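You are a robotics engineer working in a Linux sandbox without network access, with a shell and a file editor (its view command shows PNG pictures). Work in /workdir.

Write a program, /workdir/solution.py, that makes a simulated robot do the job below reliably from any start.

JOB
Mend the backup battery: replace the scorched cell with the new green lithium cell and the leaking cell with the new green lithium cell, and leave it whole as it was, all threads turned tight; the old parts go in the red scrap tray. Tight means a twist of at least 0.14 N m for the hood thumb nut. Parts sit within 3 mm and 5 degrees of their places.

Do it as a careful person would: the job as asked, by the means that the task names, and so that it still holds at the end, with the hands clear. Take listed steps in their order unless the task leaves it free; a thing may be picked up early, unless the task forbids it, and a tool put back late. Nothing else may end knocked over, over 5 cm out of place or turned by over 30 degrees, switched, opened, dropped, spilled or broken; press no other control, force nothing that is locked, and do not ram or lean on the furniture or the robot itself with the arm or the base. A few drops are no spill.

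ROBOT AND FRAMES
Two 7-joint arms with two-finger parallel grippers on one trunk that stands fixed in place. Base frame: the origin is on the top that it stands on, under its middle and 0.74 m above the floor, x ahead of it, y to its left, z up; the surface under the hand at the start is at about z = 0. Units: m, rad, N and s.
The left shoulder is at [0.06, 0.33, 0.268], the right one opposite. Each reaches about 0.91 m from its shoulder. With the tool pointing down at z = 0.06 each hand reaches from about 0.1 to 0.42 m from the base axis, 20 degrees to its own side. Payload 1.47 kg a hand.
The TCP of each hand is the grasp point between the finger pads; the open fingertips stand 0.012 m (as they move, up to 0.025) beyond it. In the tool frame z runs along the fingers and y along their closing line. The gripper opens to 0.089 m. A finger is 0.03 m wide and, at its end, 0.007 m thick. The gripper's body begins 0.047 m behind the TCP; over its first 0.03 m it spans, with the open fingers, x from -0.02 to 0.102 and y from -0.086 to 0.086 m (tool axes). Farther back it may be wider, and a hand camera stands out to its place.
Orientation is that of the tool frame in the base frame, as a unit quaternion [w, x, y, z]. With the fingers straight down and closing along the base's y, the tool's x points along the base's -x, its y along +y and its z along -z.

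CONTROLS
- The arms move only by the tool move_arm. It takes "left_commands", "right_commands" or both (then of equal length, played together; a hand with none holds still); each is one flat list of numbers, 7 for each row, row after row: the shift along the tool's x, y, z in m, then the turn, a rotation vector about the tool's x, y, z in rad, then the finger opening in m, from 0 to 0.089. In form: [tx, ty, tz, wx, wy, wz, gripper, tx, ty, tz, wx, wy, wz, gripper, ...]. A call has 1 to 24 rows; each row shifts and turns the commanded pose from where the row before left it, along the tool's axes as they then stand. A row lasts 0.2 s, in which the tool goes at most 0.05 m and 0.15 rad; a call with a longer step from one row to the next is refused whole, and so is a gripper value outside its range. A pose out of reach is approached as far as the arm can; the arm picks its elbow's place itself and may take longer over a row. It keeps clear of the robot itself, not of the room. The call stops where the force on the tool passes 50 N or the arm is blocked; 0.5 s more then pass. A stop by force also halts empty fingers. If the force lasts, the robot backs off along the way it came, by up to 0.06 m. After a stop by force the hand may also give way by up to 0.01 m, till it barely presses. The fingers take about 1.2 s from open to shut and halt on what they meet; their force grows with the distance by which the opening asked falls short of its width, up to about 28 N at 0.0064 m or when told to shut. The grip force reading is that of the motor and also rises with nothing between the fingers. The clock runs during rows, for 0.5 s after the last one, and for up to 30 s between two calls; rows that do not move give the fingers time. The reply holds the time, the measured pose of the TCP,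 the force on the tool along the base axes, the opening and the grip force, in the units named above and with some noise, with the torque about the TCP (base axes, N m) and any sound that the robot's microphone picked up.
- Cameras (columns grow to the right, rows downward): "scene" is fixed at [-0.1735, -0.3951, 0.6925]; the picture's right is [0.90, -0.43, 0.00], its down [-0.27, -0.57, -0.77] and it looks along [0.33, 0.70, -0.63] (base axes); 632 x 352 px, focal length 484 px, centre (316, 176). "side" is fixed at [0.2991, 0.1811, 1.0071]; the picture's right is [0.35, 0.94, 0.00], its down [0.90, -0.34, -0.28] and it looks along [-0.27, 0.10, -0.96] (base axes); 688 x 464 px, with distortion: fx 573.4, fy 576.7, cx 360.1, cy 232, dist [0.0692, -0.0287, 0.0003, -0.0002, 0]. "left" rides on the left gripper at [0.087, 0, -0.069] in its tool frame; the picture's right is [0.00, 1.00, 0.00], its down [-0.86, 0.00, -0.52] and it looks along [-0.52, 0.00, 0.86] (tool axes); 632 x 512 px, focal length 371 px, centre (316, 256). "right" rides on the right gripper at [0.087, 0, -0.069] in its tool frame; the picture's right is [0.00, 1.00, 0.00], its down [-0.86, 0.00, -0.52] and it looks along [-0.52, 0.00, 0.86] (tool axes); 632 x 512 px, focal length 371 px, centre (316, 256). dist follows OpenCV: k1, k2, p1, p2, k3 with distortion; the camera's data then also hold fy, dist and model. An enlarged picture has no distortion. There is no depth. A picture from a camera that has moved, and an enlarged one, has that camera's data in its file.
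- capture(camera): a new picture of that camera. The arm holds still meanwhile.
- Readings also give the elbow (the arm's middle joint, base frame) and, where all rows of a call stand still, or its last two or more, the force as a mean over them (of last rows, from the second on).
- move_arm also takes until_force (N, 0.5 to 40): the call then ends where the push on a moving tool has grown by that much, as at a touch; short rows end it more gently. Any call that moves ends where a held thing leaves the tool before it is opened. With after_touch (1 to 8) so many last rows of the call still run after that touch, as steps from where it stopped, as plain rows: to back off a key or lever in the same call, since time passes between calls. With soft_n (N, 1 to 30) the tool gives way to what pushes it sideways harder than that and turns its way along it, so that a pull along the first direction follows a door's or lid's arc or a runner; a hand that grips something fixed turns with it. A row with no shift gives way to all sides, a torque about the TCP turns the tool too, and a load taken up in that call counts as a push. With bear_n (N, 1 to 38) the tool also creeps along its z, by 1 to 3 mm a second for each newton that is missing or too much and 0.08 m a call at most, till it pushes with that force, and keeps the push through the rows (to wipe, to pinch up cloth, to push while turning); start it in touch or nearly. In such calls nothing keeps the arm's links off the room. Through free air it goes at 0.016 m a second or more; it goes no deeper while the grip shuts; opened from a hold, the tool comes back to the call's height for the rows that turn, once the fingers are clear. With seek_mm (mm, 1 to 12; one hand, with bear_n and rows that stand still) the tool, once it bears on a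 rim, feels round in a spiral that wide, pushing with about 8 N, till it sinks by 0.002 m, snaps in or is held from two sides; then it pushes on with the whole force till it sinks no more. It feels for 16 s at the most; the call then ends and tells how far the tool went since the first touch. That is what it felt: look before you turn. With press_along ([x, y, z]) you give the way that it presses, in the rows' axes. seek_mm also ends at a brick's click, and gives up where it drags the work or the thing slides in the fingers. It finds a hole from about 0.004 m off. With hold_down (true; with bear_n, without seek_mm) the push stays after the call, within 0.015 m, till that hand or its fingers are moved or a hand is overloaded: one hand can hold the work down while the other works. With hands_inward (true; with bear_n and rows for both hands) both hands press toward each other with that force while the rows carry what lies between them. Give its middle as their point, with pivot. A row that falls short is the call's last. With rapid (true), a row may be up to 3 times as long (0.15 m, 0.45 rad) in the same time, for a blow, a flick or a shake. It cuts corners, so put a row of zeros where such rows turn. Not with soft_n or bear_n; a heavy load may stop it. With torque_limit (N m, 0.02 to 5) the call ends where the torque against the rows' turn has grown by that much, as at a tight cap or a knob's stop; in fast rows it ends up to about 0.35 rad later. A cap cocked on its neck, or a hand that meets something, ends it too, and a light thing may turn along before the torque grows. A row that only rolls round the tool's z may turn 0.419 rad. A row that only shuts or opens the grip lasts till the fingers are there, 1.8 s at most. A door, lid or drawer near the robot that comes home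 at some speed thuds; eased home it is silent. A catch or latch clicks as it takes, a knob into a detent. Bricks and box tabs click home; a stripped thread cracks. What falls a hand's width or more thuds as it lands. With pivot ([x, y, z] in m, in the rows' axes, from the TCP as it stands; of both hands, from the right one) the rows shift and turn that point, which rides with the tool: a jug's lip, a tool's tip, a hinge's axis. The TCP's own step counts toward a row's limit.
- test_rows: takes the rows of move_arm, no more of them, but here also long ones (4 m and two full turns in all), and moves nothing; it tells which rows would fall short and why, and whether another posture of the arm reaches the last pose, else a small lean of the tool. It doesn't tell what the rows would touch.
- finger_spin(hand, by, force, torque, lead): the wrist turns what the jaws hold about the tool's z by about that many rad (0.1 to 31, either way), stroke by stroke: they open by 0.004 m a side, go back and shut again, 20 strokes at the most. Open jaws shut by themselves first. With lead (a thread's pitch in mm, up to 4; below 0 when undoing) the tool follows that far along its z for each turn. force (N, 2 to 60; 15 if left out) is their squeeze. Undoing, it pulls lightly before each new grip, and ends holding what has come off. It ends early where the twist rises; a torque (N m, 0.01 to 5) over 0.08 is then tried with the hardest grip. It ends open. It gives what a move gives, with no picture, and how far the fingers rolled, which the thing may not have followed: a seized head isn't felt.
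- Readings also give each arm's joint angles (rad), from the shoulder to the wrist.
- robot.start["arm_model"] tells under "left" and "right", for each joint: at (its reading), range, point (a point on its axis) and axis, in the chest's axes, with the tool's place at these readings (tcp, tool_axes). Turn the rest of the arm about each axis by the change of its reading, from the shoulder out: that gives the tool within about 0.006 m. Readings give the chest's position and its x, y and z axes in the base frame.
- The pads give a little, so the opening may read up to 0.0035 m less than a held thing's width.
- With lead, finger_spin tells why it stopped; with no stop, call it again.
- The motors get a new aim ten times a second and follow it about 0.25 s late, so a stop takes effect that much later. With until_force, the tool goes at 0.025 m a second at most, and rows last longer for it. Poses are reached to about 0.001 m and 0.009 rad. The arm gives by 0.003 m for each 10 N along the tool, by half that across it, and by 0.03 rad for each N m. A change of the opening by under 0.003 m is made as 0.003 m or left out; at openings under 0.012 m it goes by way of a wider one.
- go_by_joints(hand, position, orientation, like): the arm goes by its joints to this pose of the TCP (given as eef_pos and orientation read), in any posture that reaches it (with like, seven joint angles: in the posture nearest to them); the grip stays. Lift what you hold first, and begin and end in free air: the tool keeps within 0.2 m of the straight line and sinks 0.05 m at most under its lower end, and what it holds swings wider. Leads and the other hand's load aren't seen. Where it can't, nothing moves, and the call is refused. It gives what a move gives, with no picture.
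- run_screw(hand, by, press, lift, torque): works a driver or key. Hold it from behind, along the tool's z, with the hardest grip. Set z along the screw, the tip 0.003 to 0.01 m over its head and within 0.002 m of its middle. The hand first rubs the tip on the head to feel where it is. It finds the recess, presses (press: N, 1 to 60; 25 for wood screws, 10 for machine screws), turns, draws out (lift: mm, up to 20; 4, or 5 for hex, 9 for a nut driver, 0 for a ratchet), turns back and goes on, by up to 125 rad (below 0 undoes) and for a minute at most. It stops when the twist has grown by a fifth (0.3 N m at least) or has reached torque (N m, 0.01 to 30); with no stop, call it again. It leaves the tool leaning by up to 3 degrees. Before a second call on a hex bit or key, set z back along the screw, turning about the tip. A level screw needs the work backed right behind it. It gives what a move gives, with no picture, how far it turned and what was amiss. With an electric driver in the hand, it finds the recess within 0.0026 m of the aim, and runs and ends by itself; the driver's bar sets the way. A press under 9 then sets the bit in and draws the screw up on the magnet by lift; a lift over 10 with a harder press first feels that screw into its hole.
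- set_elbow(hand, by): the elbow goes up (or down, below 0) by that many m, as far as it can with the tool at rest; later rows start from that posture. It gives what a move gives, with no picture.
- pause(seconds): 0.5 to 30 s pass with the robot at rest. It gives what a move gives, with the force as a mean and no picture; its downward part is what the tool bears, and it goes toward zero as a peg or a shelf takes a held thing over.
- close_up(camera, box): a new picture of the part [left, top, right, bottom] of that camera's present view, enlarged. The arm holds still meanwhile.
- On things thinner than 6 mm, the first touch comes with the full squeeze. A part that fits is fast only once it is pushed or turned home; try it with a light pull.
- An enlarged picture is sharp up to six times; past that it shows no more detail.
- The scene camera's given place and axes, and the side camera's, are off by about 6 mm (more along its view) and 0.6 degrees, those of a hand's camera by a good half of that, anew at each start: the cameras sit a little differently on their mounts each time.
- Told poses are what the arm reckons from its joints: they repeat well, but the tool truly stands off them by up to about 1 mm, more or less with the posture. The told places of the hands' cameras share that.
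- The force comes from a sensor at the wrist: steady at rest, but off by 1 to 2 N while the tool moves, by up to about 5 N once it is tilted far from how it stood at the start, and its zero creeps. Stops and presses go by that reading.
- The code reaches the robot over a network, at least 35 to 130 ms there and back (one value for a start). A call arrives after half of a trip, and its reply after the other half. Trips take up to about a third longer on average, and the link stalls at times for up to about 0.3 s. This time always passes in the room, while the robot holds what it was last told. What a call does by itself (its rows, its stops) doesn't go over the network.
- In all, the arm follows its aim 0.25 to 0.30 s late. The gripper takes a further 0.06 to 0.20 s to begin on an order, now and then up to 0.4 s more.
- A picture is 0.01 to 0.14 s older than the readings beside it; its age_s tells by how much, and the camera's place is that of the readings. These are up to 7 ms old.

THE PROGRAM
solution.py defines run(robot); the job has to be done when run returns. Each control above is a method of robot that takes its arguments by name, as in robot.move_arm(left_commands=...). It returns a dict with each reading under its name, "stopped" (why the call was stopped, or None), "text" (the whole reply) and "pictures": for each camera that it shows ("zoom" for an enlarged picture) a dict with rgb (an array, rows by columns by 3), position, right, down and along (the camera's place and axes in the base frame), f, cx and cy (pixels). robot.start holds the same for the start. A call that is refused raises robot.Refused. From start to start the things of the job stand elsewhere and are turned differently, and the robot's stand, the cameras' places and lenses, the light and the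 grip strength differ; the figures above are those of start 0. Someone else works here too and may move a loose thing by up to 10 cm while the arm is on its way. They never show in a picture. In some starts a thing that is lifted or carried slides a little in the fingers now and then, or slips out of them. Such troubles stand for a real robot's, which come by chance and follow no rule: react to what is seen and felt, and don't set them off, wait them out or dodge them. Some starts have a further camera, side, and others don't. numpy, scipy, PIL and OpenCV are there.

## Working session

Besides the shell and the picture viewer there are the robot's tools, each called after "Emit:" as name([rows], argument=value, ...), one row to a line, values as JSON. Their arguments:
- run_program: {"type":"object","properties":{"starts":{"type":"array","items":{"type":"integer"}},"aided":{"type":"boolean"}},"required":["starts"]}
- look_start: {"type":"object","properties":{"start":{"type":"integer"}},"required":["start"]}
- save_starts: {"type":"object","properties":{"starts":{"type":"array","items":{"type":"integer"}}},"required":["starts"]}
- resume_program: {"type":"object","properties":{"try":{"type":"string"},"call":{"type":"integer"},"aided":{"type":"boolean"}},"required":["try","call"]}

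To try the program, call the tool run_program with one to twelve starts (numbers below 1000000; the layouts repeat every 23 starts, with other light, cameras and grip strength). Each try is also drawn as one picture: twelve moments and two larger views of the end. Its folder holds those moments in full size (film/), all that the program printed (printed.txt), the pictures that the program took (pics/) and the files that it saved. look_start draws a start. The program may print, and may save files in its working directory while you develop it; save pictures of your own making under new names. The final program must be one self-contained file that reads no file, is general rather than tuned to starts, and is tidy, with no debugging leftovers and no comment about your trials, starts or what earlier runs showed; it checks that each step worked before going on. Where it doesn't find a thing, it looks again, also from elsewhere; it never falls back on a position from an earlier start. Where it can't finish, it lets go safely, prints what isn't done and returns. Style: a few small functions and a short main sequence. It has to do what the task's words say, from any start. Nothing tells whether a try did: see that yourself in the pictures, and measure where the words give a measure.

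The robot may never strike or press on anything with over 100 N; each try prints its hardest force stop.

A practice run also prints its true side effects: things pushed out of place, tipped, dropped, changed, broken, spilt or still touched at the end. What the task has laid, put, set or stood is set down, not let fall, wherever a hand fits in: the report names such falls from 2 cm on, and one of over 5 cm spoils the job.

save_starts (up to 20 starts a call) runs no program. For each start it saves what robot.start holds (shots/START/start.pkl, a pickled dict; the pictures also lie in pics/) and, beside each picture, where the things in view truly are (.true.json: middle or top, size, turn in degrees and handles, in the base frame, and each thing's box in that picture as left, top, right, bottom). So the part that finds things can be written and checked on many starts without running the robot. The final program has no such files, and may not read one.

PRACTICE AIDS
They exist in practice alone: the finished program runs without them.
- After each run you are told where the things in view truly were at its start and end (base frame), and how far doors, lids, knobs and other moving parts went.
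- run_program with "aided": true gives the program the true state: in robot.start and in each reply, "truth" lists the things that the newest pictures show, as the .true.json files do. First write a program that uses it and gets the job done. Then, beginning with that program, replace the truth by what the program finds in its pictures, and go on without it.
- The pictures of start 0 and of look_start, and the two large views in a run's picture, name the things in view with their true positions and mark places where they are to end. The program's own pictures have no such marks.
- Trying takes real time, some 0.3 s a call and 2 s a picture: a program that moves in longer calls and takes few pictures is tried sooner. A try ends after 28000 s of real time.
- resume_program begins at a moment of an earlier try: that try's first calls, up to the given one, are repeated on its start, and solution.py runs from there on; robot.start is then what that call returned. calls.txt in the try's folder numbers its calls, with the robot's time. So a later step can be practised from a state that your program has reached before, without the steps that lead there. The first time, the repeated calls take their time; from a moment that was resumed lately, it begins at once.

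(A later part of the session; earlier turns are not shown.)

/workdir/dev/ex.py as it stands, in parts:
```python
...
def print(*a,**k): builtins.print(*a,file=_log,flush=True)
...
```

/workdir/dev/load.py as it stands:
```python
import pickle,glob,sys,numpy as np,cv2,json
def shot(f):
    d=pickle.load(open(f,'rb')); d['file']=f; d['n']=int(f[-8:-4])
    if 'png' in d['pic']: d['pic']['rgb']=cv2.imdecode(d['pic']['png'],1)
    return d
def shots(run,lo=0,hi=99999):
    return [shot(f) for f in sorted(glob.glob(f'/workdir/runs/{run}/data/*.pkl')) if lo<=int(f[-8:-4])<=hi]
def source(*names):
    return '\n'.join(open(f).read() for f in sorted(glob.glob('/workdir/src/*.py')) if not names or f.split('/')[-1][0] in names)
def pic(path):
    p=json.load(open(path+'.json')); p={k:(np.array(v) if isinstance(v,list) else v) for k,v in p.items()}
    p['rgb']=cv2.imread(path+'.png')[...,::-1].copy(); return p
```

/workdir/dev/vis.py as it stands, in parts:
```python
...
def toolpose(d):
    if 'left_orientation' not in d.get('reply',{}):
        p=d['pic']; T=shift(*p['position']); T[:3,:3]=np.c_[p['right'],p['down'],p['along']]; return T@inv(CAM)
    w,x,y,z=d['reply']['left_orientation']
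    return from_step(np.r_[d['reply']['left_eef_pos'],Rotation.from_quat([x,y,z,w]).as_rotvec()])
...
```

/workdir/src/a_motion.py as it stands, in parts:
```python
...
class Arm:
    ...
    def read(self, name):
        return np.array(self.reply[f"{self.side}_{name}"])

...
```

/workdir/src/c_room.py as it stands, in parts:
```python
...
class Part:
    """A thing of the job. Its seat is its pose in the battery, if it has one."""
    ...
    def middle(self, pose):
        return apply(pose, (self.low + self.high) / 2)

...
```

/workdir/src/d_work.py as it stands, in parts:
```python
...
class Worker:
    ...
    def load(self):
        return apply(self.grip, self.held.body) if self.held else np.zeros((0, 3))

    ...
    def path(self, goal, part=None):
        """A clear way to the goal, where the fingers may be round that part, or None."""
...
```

View /tmp/m.png

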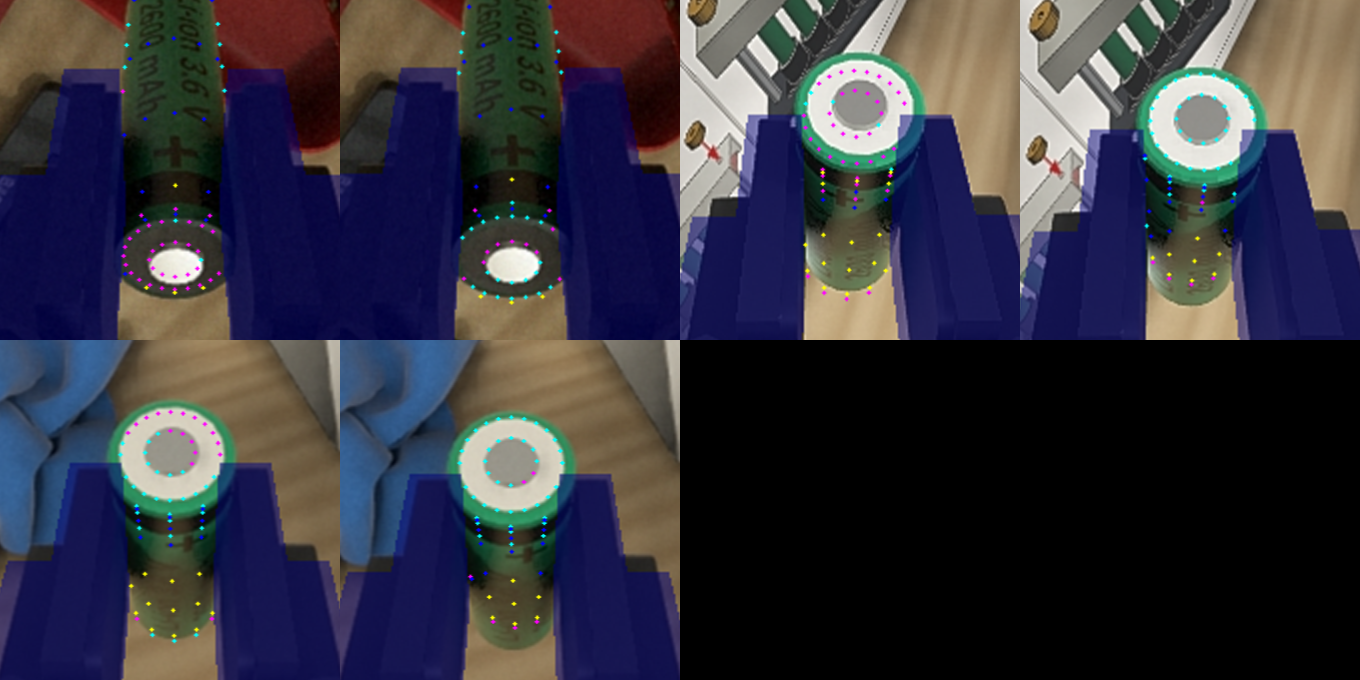

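```bash
cd /workdir/dev; cat > /tmp/g2.py <<'E'
import sys; sys.path.insert(0,'/workdir/dev')
from vis import *
import re
rows=[]
for run in sorted(glob.glob('/workdir/runs/02[1468]*')):
    L=open(f'{run}/log.txt').read().split('\n')
    for i,l in enumerate(L):
        if l.startswith('   grip'):
            n=int(L[i-1].split()[0][1:]); d=pickle.load(open(f'{run}/data/{n:04d}.pkl','rb')); st=d['state']; kind=st['parts'][st['held']][0]; p=Part(kind)
            T=toolpose(d); G=T@st['grip']; mid=p.middle(G)
            key={'nut':'nut','hood':'battery hood','board':'board','battery':'base'}.get(kind,'cell')
            ts=[t for t in d['truth'] if 'centre' in t and key in t['name']]
            if not ts: continue
            t=min(ts,key=lambda t:norm(np.array(t['centre'])-mid))
            off=T[:3,:3].T@(np.array(t['centre'])-mid)*1000
            v=[float(x) for x in re.findall(r'-?\d+\.\d+',l)]
            w=st['grip'][:3,:3]@np.array(v[8:11]); ray=st['grip'][:3,3]-(0.087,0,-0.069); ray/=norm(ray); perp=w[0]*ray[2]-w[2]*ray[0]
            slid='SLID' in L[i+1]
            rows.append((kind,perp,w@ray,v[7]-v[0],norm(off)))
            if norm(off)>2.2 or slid or abs(perp)>1.5: print(run[-11:],n,kind,'true',off.round(1),'tilt',t['tilt'],'fit',w.round(1),'rot',v[12],'perp %.1f'%perp,v[0],v[7],'SLID'*slid)
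for k in set(r[0] for r in rows):
    a=np.array([r[1:] for r in rows if r[0]==k and r[4]<2.2])
    if len(a): print(k,len(a),'perp',np.percentile(a[:,0],[0,50,100]).round(1),'along',np.percentile(a[:,1],[0,50,100]).round(1),'gain',np.percentile(a[:,2],[50,90,100]).round(3))
E
python /tmp/g2.py
```

```text
/024_start0 411 old cell true [ 1.8  1.  -0.8] tilt 1 fit [-0.   1.  -0.4] rot 90.98 perp -0.3 0.624 0.684 
/024_start0 633 hood true [-0.3 -0.   0.5] tilt 0 fit [-1.3  0.9  0.7] rot -4.26 perp -0.3 0.68 0.776 SLID
/024_start0 948 battery true [ 1.1 -0.5 -0.3] tilt 0 fit [-5.6 -0.3 -5. ] rot 53.49 perp -7.3 0.449 0.462 
024_start22 260 new cell true [ 0.7  0.3 -1. ] tilt 0 fit [ 2.1  0.2 -2.3] rot -83.38 perp 0.4 0.526 0.607 SLID
024_start22 264 new cell true [-2.9 -0.8 -1.5] tilt 0 fit [-0.4 -0.1 -0.1] rot -2.24 perp -0.4 0.61 0.61 
024_start22 301 new cell true [-2.7  0.3 -2. ] tilt 5 fit [-0.3 -0.1  0. ] rot -16.66 perp -0.3 0.587 0.588 
/024_start5 160 new cell true [ 0.7 -0.1 -0.4] tilt 0 fit [0.9 0.7 1. ] rot -72.2 perp 1.3 0.481 0.606 SLID
/024_start5 492 board true [-0.2 -0.1  4.8] tilt 0 fit [-0.3 -0.2  4.9] rot 14.58 perp 3.0 0.531 0.668 SLID
/026_start1 436 hood true [ 2.7  1.  -0.9] tilt 1 fit [ 2.   0.7 -0. ] rot 2.93 perp 1.3 0.703 0.746 
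/026_start1 440 hood true [2.7 0.5 0. ] tilt 1 fit [ 1.6  0.6 -0. ] rot 3.53 perp 1.0 0.703 0.742 
/026_start1 626 new cell true [ 1.9  0.8 -1.3] tilt 0 fit [ 3.6  0.6 -3.4] rot -33.83 perp -0.4 0.659 0.713 
/026_start1 669 board true [ 0.7  0.8 -1.2] tilt 0 fit [0.2 0.  3.3] rot -43.58 perp 2.4 0.612 0.588 
/026_start2 80 battery true [-0.6 -0.7  0. ] tilt 0 fit [ 2.  -0.8 -0.3] rot -18.92 perp 1.6 0.44 0.459 
/026_start2 85 battery true [-0.1  0.3  0.5] tilt 0 fit [ 1.4 -0.2  0.8] rot -15.99 perp 1.6 0.463 0.459 
/026_start2 191 nut true [ 0.1 -0.3  2.1] tilt 0 fit [-8.1 -1.  10.1] rot -151.12 perp 1.7 0.58 0.725 SLID
/026_start2 195 nut true [ 9.2  1.5 -8.2] tilt 9 fit [ 2.7  0.1 -2.8] rot 34.96 perp -0.1 0.753 0.755 
/026_start2 300 nut true [-0.5 -0.5  1.6] tilt 0 fit [-9.1 -0.7 10.6] rot -155.68 perp 1.4 0.652 0.737 SLID
/026_start2 304 nut true [ 9.1  0.7 -9. ] tilt 9 fit [-0.2 -0.4 -0.6] rot 2.06 perp -0.6 0.758 0.758 
/026_start2 329 hood true [-2.  -0.4  0.8] tilt 1 fit [ 0.2 -0.2 -0.1] rot -5.21 perp 0.1 0.766 0.766 
/026_start2 528 old cell true [-1.5  0.6  1.6] tilt 0 fit [ 2.7 -0.4 -2.3] rot 41.49 perp -0.1 0.624 0.658 
/026_start2 687 nut true [-1.7 -0.2  1.3] tilt 1 fit [-0.5  0.4  0.7] rot 26.89 perp 0.1 0.653 0.656 
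/026_start4 279 nut true [0.8 0.1 1.5] tilt 0 fit [ 4.3 -0.1 -1.6] rot 27.68 perp 1.8 0.47 0.75 SLID
/026_start4 283 nut true [-3.4  1.   3.6] tilt 1 fit [-0.1  0.4  0. ] rot -1.91 perp -0.0 0.709 0.708 
/026_start4 428 nut true [-0.8  0.4  2.1] tilt 0 fit [0.9 0.5 0.4] rot 1.48 perp 0.9 0.709 0.71 
/026_start4 433 nut true [-1.2  0.4  1.8] tilt 0 fit [-0.1  0.1  2.1] rot -16.8 perp 1.5 0.576 0.722 SLID
/026_start6 484 old cell true [-0.7 -0.1 -0.1] tilt 0 fit [ 6.7 -0.1 -5.8] rot -82.56 perp -0.2 0.539 0.649 SLID
/026_start6 491 old cell true [-4.8 -0.3  5.6] tilt 5 fit [-4.7  0.3  3. ] rot 42.38 perp -0.7 0.647 0.685 
/026_start6 495 old cell true [-5.1 -0.2  6.2] tilt 5 fit [-4.6  0.6  3.4] rot 45.21 perp -0.3 0.656 0.701 
/026_start6 501 old cell true [-4.9  0.2  6. ] tilt 5 fit [-6.3  0.6  4.8] rot 57.37 perp -0.3 0.621 0.679 
/026_start6 505 old cell true [-5.3 -0.6  5.9] tilt 4 fit [-4.8  0.4  3.5] rot 42.84 perp -0.4 0.653 0.701 
/026_start6 511 old cell true [-4.8 -0.7  6.2] tilt 4 fit [-3.9  0.   2.9] rot 40.03 perp -0.2 0.63 0.684 
/026_start6 515 old cell true [-5.4 -0.1  6.5] tilt 4 fit [-5.1  0.6  4.2] rot 45.1 perp -0.0 0.662 0.701 
/026_start6 521 old cell true [-4.8 -0.3  5.6] tilt 4 fit [-7.6  0.3  5.6] rot -12.33 perp -0.5 0.648 0.672 
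/026_start6 525 old cell true [-5.1  0.5  6.4] tilt 4 fit [-4.6  0.6  3.7] rot 34.27 perp -0.1 0.648 0.697 
/026_start6 531 old cell true [-5.4 -0.5  5.8] tilt 4 fit [-4.1  0.6  3.6] rot 27.81 perp 0.2 0.627 0.695 
/026_start6 535 old cell true [-4.5 -0.4  5.9] tilt 4 fit [-3.4 -0.   2.6] rot 23.85 perp -0.1 0.627 0.691 
/026_start6 542 old cell true [-4.9  0.   6. ] tilt 4 fit [-4.1  0.5  3.4] rot 25.04 perp 0.0 0.646 0.709 
/026_start6 547 old cell true [-5.7  0.6  6. ] tilt 3 fit [-3.7  0.6  3.2] rot 22.04 perp 0.1 0.628 0.691 
/026_start6 553 old cell true [-5.1  0.4  5.9] tilt 3 fit [-3.9  0.5  3.1] rot 23.26 perp -0.1 0.664 0.676 
/026_start6 558 old cell true [-5.8  0.7  6.3] tilt 4 fit [-4.3  0.6  3.5] rot 25.25 perp -0.1 0.641 0.697 
/026_start6 564 old cell true [-5.5  0.4  6.1] tilt 3 fit [-4.   0.5  3.3] rot 19.54 perp 0.0 0.642 0.699 
/026_start6 569 old cell true [-5.6  0.4  6.1] tilt 3 fit [-4.  -0.2  2.6] rot 18.5 perp -0.5 0.648 0.708 
/026_start8 175 new cell true [ 2.  -0.2 -2.7] tilt 0 fit [-3.7 -0.4  2.7] rot 64.43 perp -0.2 0.645 0.668 
/026_start8 180 new cell true [ 2.8 -0.2 -2.7] tilt 0 fit [-4.   0.1  3.2] rot 59.9 perp -0.0 0.634 0.662 
board 21 perp [-1.4 -0.1  2.4] along [-0.9 -0.2  2.3] gain [0.    0.008 0.026]
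new cell 26 perp [-1.2 -0.1  1.3] along [-5.8 -2.3  9.5] gain [0.029 0.063 0.125]
nut 48 perp [-0.9  0.3  1.8] along [-5.9  0.2 13.9] gain [0.004 0.05  0.28 ]
old cell 13 perp [-0.8 -0.2  0.6] along [-8.9 -2.9  6.4] gain [0.012 0.059 0.11 ]
battery 6 perp [-7.3  0.7  1.6] along [-1.9 -1.1  0.1] gain [0.009 0.017 0.019]
hood 26 perp [-0.7 -0.1  0.5] along [-0.8  0.   1.4] gain [0.    0.005 0.096]
```

```bash
cd /workdir && wc -l src/*.py && cat src/a_motion.py src/b_vision.py
```

```text
  156 src/a_motion.py
  207 src/b_vision.py
  228 src/c_room.py
  226 src/d_work.py
  266 src/e_job.py
 1083 total
import contextlib
import itertools

import cv2
import numpy as np
from scipy.optimize import least_squares
from scipy.spatial.transform import Rotation

SHOULDER = np.array([0.06, 0.33])
ROOMY = 0.20
WIDE = 0.089
DOWN = np.diag([-1.0, 1.0, -1.0, 1.0])
inv, norm = np.linalg.inv, np.linalg.norm


class Trouble(Exception):
    """A step did not work."""


def shift(x=0.0, y=0.0, z=0.0):
    pose = np.eye(4)
    pose[:3, 3] = x, y, z
    return pose


def turn(x=0.0, y=0.0, z=0.0):
    pose = np.eye(4)
    pose[:3, :3] = Rotation.from_rotvec([x, y, z]).as_matrix()
    return pose


def from_step(step):
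    return shift(*step[:3]) @ turn(*step[3:6])


def to_step(pose):
    return np.r_[pose[:3, 3], Rotation.from_matrix(pose[:3, :3]).as_rotvec()]


def apply(pose, points):
    return points @ pose[:3, :3].T + pose[:3, 3]


def yaw_of(pose):
    return np.arctan2(-pose[..., 0, 1], pose[..., 1, 1])


def tool_pose(position, yaw, tilt=0.0):
    """Fingers down, camera looking along yaw; a positive tilt lowers the camera's side."""
    return shift(*position) @ turn(z=yaw) @ turn(y=-tilt) @ DOWN


def bearing(point):
    return np.arctan2(point[..., 1] - SHOULDER[1], point[..., 0] - SHOULDER[0])


def radius(point):
    return norm(point[..., :2] - SHOULDER, axis=-1)


def wrist_roll(pose):
    """The hand's yaw against the arm's bearing; the wrist cannot pass through zero."""
    return (bearing(pose[..., :3, 3]) - yaw_of(pose)) % (2 * np.pi)


def awkwardness(pose):
    return abs(wrist_roll(pose) - np.pi)


def spins(pose, count):
    return [pose @ turn(z=2 * np.pi * k / count) for k in range(count)]


def route(start, goal, height):
    """Poses up to that height, round the arm's column and down to the goal."""
    ends = [pose[:3, 3] for pose in (start, goal)]
    leans = [turn(z=-yaw_of(pose)) @ shift(*-pose[:3, 3]) @ pose for pose in (start, goal)]
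    lean = to_step(inv(leans[0]) @ leans[1])
    length = norm(ends[1][:2] - ends[0][:2])
    count = int(max(length / 0.05, abs(wrist_roll(goal) - wrist_roll(start)) / 0.5, norm(lean) / 0.3)) + 1
    poses = []
    for t in np.linspace(0, 1, count + 1):
        point = (1 - t) * ends[0][:2] + t * ends[1][:2]
        least = min(ROOMY, radius(ends[0]) + 3 * t * length, radius(ends[1]) + 3 * (1 - t) * length)
        point = SHOULDER + (point - SHOULDER) * max(1, least / radius(point))
        yaw = bearing(point) - (1 - t) * wrist_roll(start) - t * wrist_roll(goal)
        poses.append(shift(*point, height) @ turn(z=yaw) @ leans[0] @ from_step(t * lean))
    return poses + [goal]


class Arm:
    """Moves one arm to absolute poses and keeps track of its commanded pose."""

    def __init__(self, robot, side):
        self.robot, self.side, self.reply = robot, side, robot.start
        self.aim, self.opening = self.pose(), WIDE

    def read(self, name):
        return np.array(self.reply[f"{self.side}_{name}"])

    def pose(self):
        w, x, y, z = self.read("orientation")
        return from_step(np.r_[self.read("eef_pos"), Rotation.from_quat([x, y, z, w]).as_rotvec()])

    def commands(self, steps):
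        return {f"{self.side}_commands": [float(v) for step in steps for v in (*step, self.opening)]}

    def send(self, steps, trust=0.0, **limits):
        """Plays rows; returns why they stopped, or None."""
        for first in range(0, len(steps), 24):
            self.reply = self.robot.move_arm(**self.commands(steps[first:first + 24]), **limits)
            for step in steps[first:first + 24]:
                self.aim = self.aim @ from_step(step)
            miss = to_step(inv(self.aim) @ self.pose())
            if self.reply["stopped"] or norm(miss[:3]) > 0.006:
                self.aim = self.pose()
                return self.reply["stopped"] or "out of reach"
            self.aim = self.aim @ from_step(trust * miss)
        return None

    def move(self, poses, pace=0.045, trust=0.4, **limits):
        steps, here = [], self.aim
        for pose in poses:
            whole = to_step(inv(here) @ pose)
            count = int(max(norm(whole[:3]) / pace, norm(whole[3:]) / 0.14)) + 1
            back = turn(*-whole[3:] / count)[:3, :3]
            steps += [np.r_[np.linalg.matrix_power(back, k) @ whole[:3], whole[3:]] / count for k in range(count)]
            here = pose
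        return self.send(steps, trust, **limits)

    def reaches(self, poses):
        steps = [to_step(inv(a) @ b) for a, b in zip([self.aim] + poses, poses)]
        return "every row is in reach" in self.robot.test_rows(**self.commands(steps))["text"]

    def fingers(self, opening):
        self.opening = opening
        self.send([np.zeros(6)])
        return float(self.read("gripper_width"))

    def straighten(self):
        """Brings the elbow back up over the line from the shoulder to the hand."""
        if abs(np.sin(self.read("joint angles")[2])) > 0.5:
            self.reply = self.robot.set_elbow(hand=self.side, by=0.3)

    def unfold(self):
        """Turns a twisted shoulder back; needs free air round the hand."""
        if abs(self.read("joint angles")[2]) > 1.2:
            like = [-bearing(self.aim[:3, 3]), -0.6, 0, 2.3, 0, 1.4, np.pi - wrist_roll(self.aim)]
            self.reply = self.robot.go_by_joints(hand=self.side, position=self.read("eef_pos").tolist(),
                                                 orientation=self.read("orientation").tolist(), like=list(map(float, like)))
            self.aim = self.pose()

    def felt(self):
        """Mean force and torque at rest."""
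        self.send([np.zeros(6)] * 2)
        return np.r_[self.read("contact_force"), self.read("ft_torque")]


# Colour classes: least and greatest log(red/green), log(green/blue) and log brightness.
COLOURS = {
    "wood": ((0.11, 0.245, -2.0), (0.23, 0.415, 2.0)),
    "grey": ((-0.08, -0.04, -0.45), (0.10, 0.20, 2.0)),
    "dark": ((-0.20, -0.15, -5.0), (0.20, 0.22, -0.4)),
    "black": ((-0.3, -0.3, -5.0), (0.5, 0.7, -0.35)),
    "green": ((-2.0, 0.18, -3.0), (-0.12, 1.0, 2.0)),
    "red": ((0.45, -0.25, -3.0), (2.5, 0.35, 2.0)),
    "brass": ((0.05, 0.55, -3.0), (0.75, 2.0, 2.0)),
    "not wood": ((0.07, 0.19, -5.0), (0.28, 0.48, 2.0)),
}
WOOD = np.array([0.17, 0.33, 0.0], np.float32)
BINS, UP = 8, (0, 0, 1)
rng = np.random.default_rng(0)


def marks_at(points, tangents, normals, colour=None, bulge=0.0):
    """Rows of place, direction, facing, outline offset and picture layer (-1 for an edge)."""
    layer = BINS + list(COLOURS).index(colour) if colour else -1
    return np.hstack([*np.broadcast_arrays(points, tangents, normals), np.full((len(points), 2), (bulge, layer))])


def circle(size, z=0.0, colour=None, wall=False, count=24):
    angles = np.arange(count) * 2 * np.pi / count
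    out = np.c_[np.cos(angles), np.sin(angles), 0 * angles]
    return marks_at(out * size + (0, 0, z), np.cross(UP, out), out if wall else UP, colour)


def line(a, b, colour=None, bulge=0.0, count=12):
    return marks_at(np.linspace(a, b, count + 2)[1:-1], np.subtract(b, a), UP, colour, bulge)


def rectangle(length, width, z=0.0, colour=None):
    corners = np.array([(1, 1, 2), (1, -1, 2), (-1, -1, 2), (-1, 1, 2)]) * (length, width, z) / 2
    return np.vstack([line(a, b, colour, count=int(6 + 70 * norm(a - b))) for a, b in zip(corners, np.roll(corners, 1, 0))])


def walls(size, top, bottom, colour=None):
    return np.vstack([line((0, 0, top), (0, 0, bottom), colour, bulge, 8) for bulge in (size, -size)])


def bands(size, heights, colour=None):
    return np.vstack([circle(size, z, colour, True, 12) for z in heights])


def moved(marks, *offset):
    return marks + np.r_[offset, np.zeros(8)]


def pair(marks, spacing):
    return np.vstack([moved(marks, x, 0, 0) for x in (-spacing, spacing)])


def box(low, high, step=0.006):
    """Points on the faces of a box."""
    axes = [np.linspace(a, b, int(abs(b - a) / step) + 2) for a, b in zip(low, high)]
    points = np.stack(np.meshgrid(*axes), -1).reshape(-1, 3)
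    return points[(np.isclose(points, low) | np.isclose(points, high)).any(1)]


def finger_reach(opening):
    return np.interp(opening, [0.02, 0.04, 0.055, 0.07, WIDE], [0.0253, 0.0243, 0.0221, 0.0189, 0.0125])


def finger_boxes(opening):
    tip = finger_reach(opening)
    return [box((-0.015, side * (opening / 2 + inner), tip - back), (0.015, side * (opening / 2 + outer), tip - front))
            for side in (-1, 1)
            for inner, outer, front, back in ((0, 0.007, 0, 0.022), (0, 0.013, 0.022, 0.06), (0.005, 0.042, 0.045, 0.075))]


def hand_points(opening):
    return np.vstack([*finger_boxes(opening), box((-0.02, -0.055, -0.077), (0.04, 0.055, -0.047)),
                      box((0.04, -0.023, -0.105), (0.118, 0.023, -0.052)),
                      box((-0.06, -0.048, -0.28), (0.048, 0.048, -0.077), 0.015)])


def chroma(rgb):
    light = np.log(cv2.GaussianBlur(rgb.astype(np.float32), (0, 0), 1.0) + 6)
    return cv2.transform(light, np.array([(1, -1, 0), (0, 1, -1), (0, 1, 0)], np.float32))


def wood_colour(pictures):
    pixels = np.vstack([chroma(picture["rgb"])[::4, ::4].reshape(-1, 3) for picture in pictures])
    return np.median(pixels[(abs(pixels[:, :2] - (0.17, 0.4)) < (0.22, 0.2)).all(1)], 0)


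def edge_layers(rgb):
    """How clearly an edge of each direction runs through each pixel, from 0 to 1."""
    smooth = cv2.GaussianBlur(rgb.astype(np.float32), (0, 0), 0.9)
    gx, gy = (cv2.Sobel(smooth, -1, *order) / 8 for order in ((1, 0), (0, 1)))
    xx, xy, yy = (cv2.transform(a * b, np.ones((1, 3))) for a, b in ((gx, gx), (gx, gy), (gy, gy)))
    nearby = cv2.blur(cv2.dilate(xx + yy, np.ones((5, 5))), (5, 5)) + (1.5 + 0.025 * smooth[..., 1]) ** 2
    angles = np.arange(BINS, dtype=np.float32) * np.float32(2 * np.pi / BINS)
    layers = [np.maximum((xx - yy) * np.cos(a) + 2 * xy * np.sin(a), 0) / nearby for a in angles]
    return [0.8 * layer + 0.6 * cv2.GaussianBlur(layer, (0, 0), 3) for layer in layers]


class View:
    """A picture of the hand's camera, as layers of edges and colours."""
    mount, calibrated = np.eye(4), False

    def __init__(self, picture, wood, hidden=()):
        self.told = shift(*picture["position"])
        self.told[:3, :3] = np.c_[picture["right"], picture["down"], picture["along"]]
        self.focal, self.centre = picture["f"], np.array([picture["cx"], picture["cy"]]) - 0.5
        self.colour = colour = chroma(picture["rgb"]) - wood + WOOD
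        masks = {name: cv2.inRange(colour, *limits) / np.float32(255) for name, limits in COLOURS.items()}
        masks["brass"][picture["rgb"][..., 0] > 250] = 1
        masks = [cv2.blur(1 - mask if name.startswith("not") else mask, (3, 3)) for name, mask in masks.items()]
        self.layers = np.array(edge_layers(picture["rgb"]) + masks)
        blind = np.pad(np.zeros(np.subtract(colour.shape[:2], 4), np.uint8), 2, constant_values=1)
        for points in hidden:
            cv2.fillConvexPoly(blind, cv2.convexHull(self.project(points).astype(np.int32)), 1)
        self.layers[:, cv2.dilate(blind, np.ones((5, 5))) > 0] = np.nan

    def layer(self, colour):
        return self.layers[BINS + list(COLOURS).index(colour)]

    def pixels(self, seen):
        return seen[..., :2] / np.maximum(seen[..., 2:], 0.005) * self.focal + self.centre

    def project(self, points):
        return self.pixels(apply(inv(self.told @ View.mount), points))

    def sample(self, points):
        """The colours at these points; NaN where the view is blocked."""
        pixels = self.project(points)[None].astype(np.float32)
        return cv2.remap(self.colour + 0 * self.layers[0, ..., None], pixels, None, cv2.INTER_LINEAR, borderMode=cv2.BORDER_REPLICATE)[0]

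    def match(self, marks, poses):
        """How well each mark shows at each pose, and how much it counts there."""
        seen = (inv(self.told @ View.mount) @ poses).astype(np.float32)
        marks = marks.astype(np.float32)
        point, tangent, normal = (marks[:, i:i + 3] @ seen[:, :3, :3].swapaxes(1, 2) for i in (0, 3, 6))
        point += seen[:, None, :3, 3]
        across = np.cross(point, tangent)
        pixel = self.pixels(point + marks[:, 9:10] * across / norm(across, axis=2, keepdims=True)).astype(np.float32)
        direction = np.round(np.arctan2(across[..., 1], across[..., 0]) * (BINS / np.pi)) % BINS
        height, width = self.layers.shape[1:]
        rows = pixel[..., 1].clip(0, height - 1) + height * np.where(marks[:, 10] < 0, direction, marks[:, 10])
        value = cv2.remap(self.layers.reshape(-1, width), pixel[..., 0].clip(0, width - 1), rows, cv2.INTER_LINEAR)
        facing = (-3 * (normal * point).sum(2) / norm(point, axis=2)).clip(0, 1)
        return np.nan_to_num(value), np.where(marks[:, 9] != 0, 1, facing) * np.isfinite(value)


def score(marks, views, poses):
    """Geometric mean of how well the edges and each of the colours show, for each pose."""
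    layers = np.unique(marks[:, 10])
    groups = np.float32(marks[:, 10:] == layers)
    shown, counted = 0, 0.04 * len(views) * groups.sum(0)
    for view in views:
        value, weight = view.match(marks, poses)
        shown, counted = shown + (value * weight) @ groups, counted + weight @ groups
    shares = np.where(layers < 0, 1, groups.sum(0) / max(1, (marks[:, 10] >= 0).sum()))
    return np.exp(np.log(0.03 + shown / counted) @ shares / shares.sum())


def best_of(marks, views, poses, count):
    scores = np.concatenate([score(marks, views, poses[i:i + 2000]) for i in range(0, len(poses), 2000)])
    return np.argsort(-scores)[:count]


def fit(marks, views, guess, spread, tries=600):
    """The best pose within the spread (shifts and turns in the guess's axes) and its score."""
    def poses(steps):
        result = np.tile(np.eye(4), (len(steps), 1, 1))
        result[:, :3, 3], result[:, :3, :3] = steps[:, :3], Rotation.from_rotvec(steps[:, 3:]).as_matrix()
        return guess @ result

    spread = np.array(spread)
    steps = rng.uniform(-1, 1, (tries, 6)) * rng.uniform(0, 1, (tries, 1)) ** 0.5 * spread
    steps[0] = 0
    steps = steps[best_of(marks, views, poses(steps), 40)]
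    scores = score(marks, views, poses(steps))
    for _ in range(150):
        a, b, leader = steps[rng.permutation(40)], steps[rng.permutation(40)], np.argsort(-scores)[rng.integers(8, size=40)]
        trial = (steps + rng.uniform(0.3, 1, (40, 1)) * (steps[leader] - steps) + 0.6 * (a - b)).clip(-spread, spread)
        fresh = score(marks, views, poses(trial))
        steps[fresh > scores], scores = trial[fresh > scores], np.maximum(fresh, scores)
        if np.ptp(scores) < 0.001:
            break
    return poses(steps)[scores.argmax()], scores.max()


def calibrate(views, nuts):
    """Finds how the camera sits on its mount, from two nuts seen in many views."""
    values = np.r_[np.zeros(6), np.ravel(nuts)]
    for reach in (0.014, 0.004):
        View.mount, sights = from_step(values), []
        for view, i in itertools.product(views, (6, 9)):
            pose, quality = fit(NUT, [view], shift(*values[i:i + 3]), [reach] * 3 + [0] * 3, 2500)
            if quality > 0.6:
                sights.append((view, i, view.project(pose[:3, 3])))

        def misses(trial):
            View.mount = from_step(trial)
            pixels = [view.project(trial[i:i + 3]) - pixel for view, i, pixel in sights]
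            return np.r_[np.ravel(pixels) / 0.4, trial[:6] / 0.006, (trial[8::3] - NUT_TOP) / 0.0006]

        values = least_squares(misses, values, x_scale=0.001, loss="soft_l1").x
    if len(sights) < 8 or np.percentile(abs(misses(values)), 80) > 2.5:
        raise Trouble("the views of the battery do not agree")
    View.calibrated = True
    note("calibrated", len(sights), values[:6] * 1000, np.percentile(abs(misses(values)), [50, 80, 100]), norm(values[6:8] - values[9:11]))
```

```bash
cd /workdir && cat src/c_room.py
```

```text
# The parts, each in its own frame: origin in the middle of its top, x along its length.
STUD, NUT_TOP, SOCKETS, PITCH, THREAD = 0.074, 0.107, (-0.045, -0.015, 0.015, 0.045), 0.0008, 0.005
NUT = np.vstack([circle(0.0109, count=32), circle(0.0109, -0.013, wall=True), circle(0.0024, count=12),
                 circle(0.007, colour="brass", count=12), bands(0.0105, [-0.0065], "brass")])
HOOD = np.vstack([rectangle(0.176, 0.052), pair(circle(0.003, count=10), STUD), rectangle(0.168, 0.044, colour="grey")])
BOARD = np.vstack([rectangle(0.168, 0.038), pair(circle(0.005, 0.0144, count=16), STUD),
                   rectangle(0.16, 0.032, colour="red"), circle(0.006, 0.012, "dark", count=8)])
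CELL_TOP = np.vstack([circle(0.0072, -0.0006), circle(0.0036, count=12)])
CELL = np.vstack([CELL_TOP, walls(0.0092, -0.001, -0.065), bands(0.0092, [-0.0008, -0.065])])
PLUS_END = np.vstack([bands(0.0092, [-0.003, -0.0085]), bands(0.0092, [-0.0018], "green"), bands(0.0092, [-0.0058], "black")])
NEW_CELL = np.vstack([CELL, PLUS_END, bands(0.0092, [-0.012, -0.028, -0.044, -0.061], "green")])
OLD_CELL = np.vstack([CELL, circle(0.0082, -0.0008, "green", count=12),
                      bands(0.0092, [-0.005, -0.02, -0.04, -0.06], "not wood")])
BASE = np.vstack([rectangle(0.176, 0.064, 0.008), rectangle(0.168, 0.058, 0.008, "dark")])
STUDS = pair(np.vstack([walls(0.0025, NUT_TOP, 0.095), circle(0.0023, NUT_TOP, count=10)]), STUD)
TRAY = np.vstack([rectangle(0.11, 0.13), rectangle(0.09, 0.11, -0.01, "red")])
HOLDER = np.vstack([rectangle(0.1, 0.06, -0.014), pair(circle(0.0125, count=16), 0.024), rectangle(0.09, 0.03, -0.014, "dark")])
LYING = shift(0.0325, 0, 0.0092) @ turn(y=np.pi / 2)


def block(length, width, bottom, top=0.0):
    return box((-length / 2, -width / 2, bottom), (length / 2, width / 2, top), 0.004)


# kind: marks, body, height of the grip, width between the fingers, depth to which it is threaded on or in
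KINDS = {
    "nut": (NUT, [block(0.02, 0.02, -0.013)], 0.0005, 0.022, 0.008),
    "hood": (HOOD, [block(0.176, 0.052, -0.023)], -0.009, 0.052, 0.016),
    "board": (BOARD, [block(0.168, 0.038, -0.003), block(0.16, 0.02, 0, 0.015)], 0.0135, 0.022, 0.031),
    "new cell": (NEW_CELL, [block(0.016, 0.016, -0.065)], -0.011, 0.0184, 0.017),
    "old cell": (OLD_CELL, [block(0.016, 0.016, -0.065)], -0.011, 0.0184, 0.017),
    "battery": (BASE, [block(0.176, 0.064, 0, 0.008), block(0.12, 0.028, 0, 0.027), STUDS[:, :3]], 0.085, 0.052, 0),
    "tray": (TRAY, [block(0.11, 0.13, -0.026, -0.022), TRAY[TRAY[:, 10] < 0, :3]], 0, 0, 0),
    "holder": (HOLDER, [block(0.1, 0.06, -0.02, -0.014), block(0.072, 0.024, -0.02)], 0, 0, 0),
}


class Part:
    """A thing of the job. Its seat is its pose in the battery, if it has one."""

    def __init__(self, kind, seat=None):
        self.kind, self.seat, self.mounted = kind, seat, seat is not None
        self.pose = self.last = None
        self.marks, body, self.hold, self.width, self.entry = KINDS[kind]
        self.body = np.vstack(body)
        self.low, self.high = self.body.min(0), self.body.max(0)
        self.round, self.cell = self.high[0] < 0.02, kind.endswith("cell")
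        self.upright = shift(z=-self.low[2])
        self.rests = [self.upright, shift(z=0.071), LYING, LYING] if self.cell else [self.upright]

    def middle(self, pose):
        return apply(pose, (self.low + self.high) / 2)

    def covers(self, point, margin=0.0):
        inside = apply(inv(self.pose), point)
        return (inside > self.low - margin).all() and (inside < self.high + margin).all()

    def spread(self, pose, sideways, upward, turning):
        """The search range in the part's own axes, for a part that rests on something level."""
        level = abs(pose[2, :3])
        return np.r_[sideways + level * (upward - sideways), level * turning * (not self.round or level[2] < 0.5)]


def grow(image, size):
    return cv2.dilate(image, cv2.getStructuringElement(cv2.MORPH_ELLIPSE, (2 * round(size) + 1,) * 2))


class Room:
    """Heights over the bench: space is free wherever a camera has seen bare wood through it."""
    CORNER, STEP, SHAPE, TALL = np.array([-0.1, -0.5]), 0.004, (190, 310), 0.3
    GRID = np.stack(np.indices(SHAPE), -1) * STEP + CORNER

    def __init__(self, views):
        self.heights = np.full(self.SHAPE, self.TALL, np.float32)
        for view in views:
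            wood = cv2.morphologyEx(np.uint8(view.layer("wood") > 0.5), cv2.MORPH_OPEN, np.ones((5, 5)))
            for z in np.arange(0, min(self.TALL, view.told[2, 3] - 0.05), 0.008):
                pixels = view.project(np.dstack([self.GRID, np.full(self.SHAPE, z)])).astype(np.float32)
                self.heights[(cv2.remap(wood, pixels, None, cv2.INTER_NEAREST) > 0) & (self.heights > z)] = z
        self.heights = cv2.morphologyEx(self.heights, cv2.MORPH_CLOSE, np.ones((3, 3)))
        column = norm(self.GRID - SHOULDER, axis=2) < 0.085
        self.heights[column] = np.minimum(self.heights[column], 0.012)
        self.heights[-4:] = 1.0

    def cells(self, points):
        index = np.round((points[..., :2] - self.CORNER) / self.STEP).astype(int).clip(0, np.subtract(self.SHAPE, 1))
        return index[..., 0], index[..., 1]

    def stamp(self, points, heights):
        np.maximum.at(heights, self.cells(points), points[:, 2])
        return heights

    def footprint(self, points, margin):
        return grow(self.stamp(points + (0, 0, 1), 0 * self.heights), margin / self.STEP) > 0

    def agreement(self, points, known):
        """Near 1 where these points fill a bump of the map that has bare wood or known parts round it."""
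        around = self.footprint(points, 0.012) & ~self.footprint(points, 0.004)
        bare = (self.heights == 0) | self.footprint(known, 0.008)
        return (grow(self.heights, 2)[self.cells(points)] > 0).mean() * (0.1 + 0.9 * bare[around].mean())

    def search(self, marks, views, rests, allowed):
        """Likely poses of a part that rests anywhere on the bench, best first and well apart."""
        places = self.GRID[(self.heights > 0) & (self.heights < 0.2)]
        poses = np.tile(np.eye(4), (50000, 1, 1))
        poses[:, :3, :3] = Rotation.from_rotvec(np.outer(rng.uniform(0, 2 * np.pi, len(poses)), UP)).as_matrix()
        poses[:, :2, 3] = rng.choice(places, len(poses)) + rng.uniform(-0.002, 0.002, (len(poses), 2))
        poses = poses @ rng.choice(rests, len(poses))
        colours = marks[marks[:, 10] >= 0]
        poses = poses[best_of(colours[::len(colours) // 16], views, poses, 3000)]
        seeds = []
        for pose in poses[best_of(marks, views, poses, 600)]:
            if len(seeds) < 6 and allowed(pose) and all(norm(pose[:3, 3] - seed[:3, 3]) > 0.015 for seed in seeds):
                seeds.append(pose)
        return seeds


class Bench:
    """What is known of the things on the bench."""

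    def __init__(self):
        self.battery, self.tray, self.holder = Part("battery"), Part("tray"), Part("holder")
        self.nuts = [Part("nut", shift(x, 0, NUT_TOP)) for x in (-STUD, STUD)]
        self.hood, self.board = Part("hood", shift(z=0.094)), Part("board", shift(z=0.0766))
        self.cells = [Part("old cell", shift(x, 0, 0.075)) for x in SOCKETS]
        self.spares = [Part("new cell"), Part("new cell")]
        self.parts = [self.battery, self.tray, self.holder, self.hood, self.board, *self.nuts, *self.spares, *self.cells]
        self.room = self.home = None

    def others(self, part):
        """The parts of known place, without this one and what is mounted on it."""
        return [other for other in self.parts
                if other.pose is not None and other is not part and not (other.mounted and part is self.battery)]

    def bodies(self, without):
        return np.vstack([np.zeros((1, 3)), *(apply(part.pose, part.body) for part in self.others(without))])

    def heights(self, without, margin=0.0):
        return grow(self.room.stamp(self.bodies(without), self.room.heights.copy()), margin / Room.STEP)

    def marks(self, part):
        if part is not self.battery:
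            return part.marks
        nuts = [nut for nut in self.nuts if nut.mounted]
        covers = [cover for cover in (self.hood, self.board) if cover.mounted][:1]
        cells = [cell for cell in self.cells + self.spares if cell.mounted and not covers]
        return np.vstack([BASE, *[STUDS] * (2 - len(nuts)), *(moved(top.marks, *top.seat[:3, 3]) for top in nuts + covers),
                          *(moved(CELL_TOP, *cell.seat[:3, 3]) for cell in cells)])

    def update(self, part, pose):
        part.pose = pose
        for other in self.parts:
            if other.mounted and part is self.battery:
                other.pose = pose @ other.seat

    def overlap(self, points, poses, margin, without):
        """How far the points would have to rise to pass clear at all these poses."""
        points = np.array([apply(pose, points) for pose in poses])
        return (self.heights(without, margin)[self.room.cells(points)] - points[..., 2]).max()

    def free_poses(self, part, rest, grip):
        """Poses of a held part on the bare bench, the near, roomy and handy ones first."""
        clear = cv2.distanceTransform(np.uint8(self.heights(part) == 0), cv2.DIST_L2, 3) * Room.STEP
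        spots = Room.GRID[::3, ::3][(clear[::3, ::3] > 0.03) & (abs(radius(Room.GRID[::3, ::3]) - 0.33) < 0.13)]
        poses = np.array([shift(*spot) @ frame @ rest for frame in spins(turn(z=yaw_of(part.pose)), 16) for spot in spots])
        outline = box(part.low, part.high, 0.02) @ poses[:, :3, :3].swapaxes(1, 2) + poses[:, None, :3, 3]
        room = clear[self.room.cells(outline)].min(1)
        cost = (norm(poses[:, :2, 3] - part.pose[:2, 3], axis=1) - 5 * np.minimum(room, 0.04)
                + 0.03 * awkwardness(poses @ inv(grip)) + 2 * np.maximum(abs(radius(poses[:, :3, 3]) - 0.31) - 0.07, 0))
        return [poses[i] for i in np.argsort(cost) if room[i] > 0.012]

    def confirm(self, part, views, least, reach=0.008):
        """Refines a part's pose; tells whether it is still about where it was."""
        pose, quality = fit(self.marks(part), views, part.pose, part.spread(part.pose, reach, 0.002 if len(views) > 1 else 0.0005, 12 * reach))
        if part.kind == "new cell" and pose[2, 2] < 0.5 and len(views) > 1:
            other = pose @ shift(z=-0.0325) @ turn(x=np.pi) @ shift(z=0.0325)
            both = np.array([pose, fit(part.marks, views, other, part.spread(other, 0.012, 0.002, 0.1))[0]])
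            note("polarity", score(PLUS_END, views, both), score(part.marks, views, both))
            pose = both[(score(PLUS_END, views, both) * score(part.marks, views, both)).argmax()]
        note("confirm", part.kind, quality, (pose - part.pose)[:3, 3] * 1000, pose[:3, 3], np.degrees(yaw_of(pose)))
        if quality > least:
            self.update(part, pose)
        return quality > least

    def find(self, part, views):
        """Searches the whole bench for a part."""
        def allowed(pose):
            return not any(other.covers(part.middle(pose), 0.003) for other in self.others(part)
                           if other not in (self.tray, self.holder))

        marks, reach = self.marks(part), 0.01 if part.round else 0.016
        fits = [fit(marks, views, seed, part.spread(seed, reach, 0.003, 0.3), 300)
                for seed in self.room.search(marks, views, part.rests, allowed)]
        fits = [(pose, quality * self.room.agreement(apply(pose, part.body), self.bodies(part)) * allowed(pose))
                for pose, quality in fits]
        pose, quality = max(fits, key=lambda found: found[1], default=(None, 0))
        note("find", part.kind, quality, *["(%.0f %.0f %.0f up%.1f: %.2f)" % (*p[:3, 3] * 1000, p[2, 2], q) for p, q in fits])
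        if quality > 0.28:
            reverse = part.last is not None and pose[:3, 0] @ part.last[:3, 0] < 0
            self.update(part, pose @ turn(z=np.pi * reverse))
            self.confirm(part, views, 0.28)

    def check(self, part, views):
        """Refines the pose of a part from close views; it has to be where it is expected."""
        if not views or (part.mounted and not self.confirm(self.battery, views, 0.25)):
            raise Trouble("the battery is not where it was")
        expected = part.pose
        if not self.confirm(part, views, 0.33):
            raise Trouble(f"the {part.kind} is not where it was")
        if part.mounted and norm(part.pose[:3, 3] - expected[:3, 3]) > 0.003:
            part.mounted = False
            raise Trouble(f"the {part.kind} is not in its seat")

    def take_stock(self, views, parts):
        """Maps the bench anew and finds those of the parts that are loose."""
        self.room = Room(views)
        loose = [part for part in parts if not part.mounted]
        for part in loose:
            if part.pose is not None and not self.confirm(part, views, 0.33):
                part.pose, part.last = None, part.pose
        for part in loose:
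            if part.pose is None:
                self.find(part, views)
            if self.battery.pose is None:
                raise Trouble("the battery is not to be seen")
        self.room.heights[self.room.footprint(self.bodies(None), 0.012)] = 0
```

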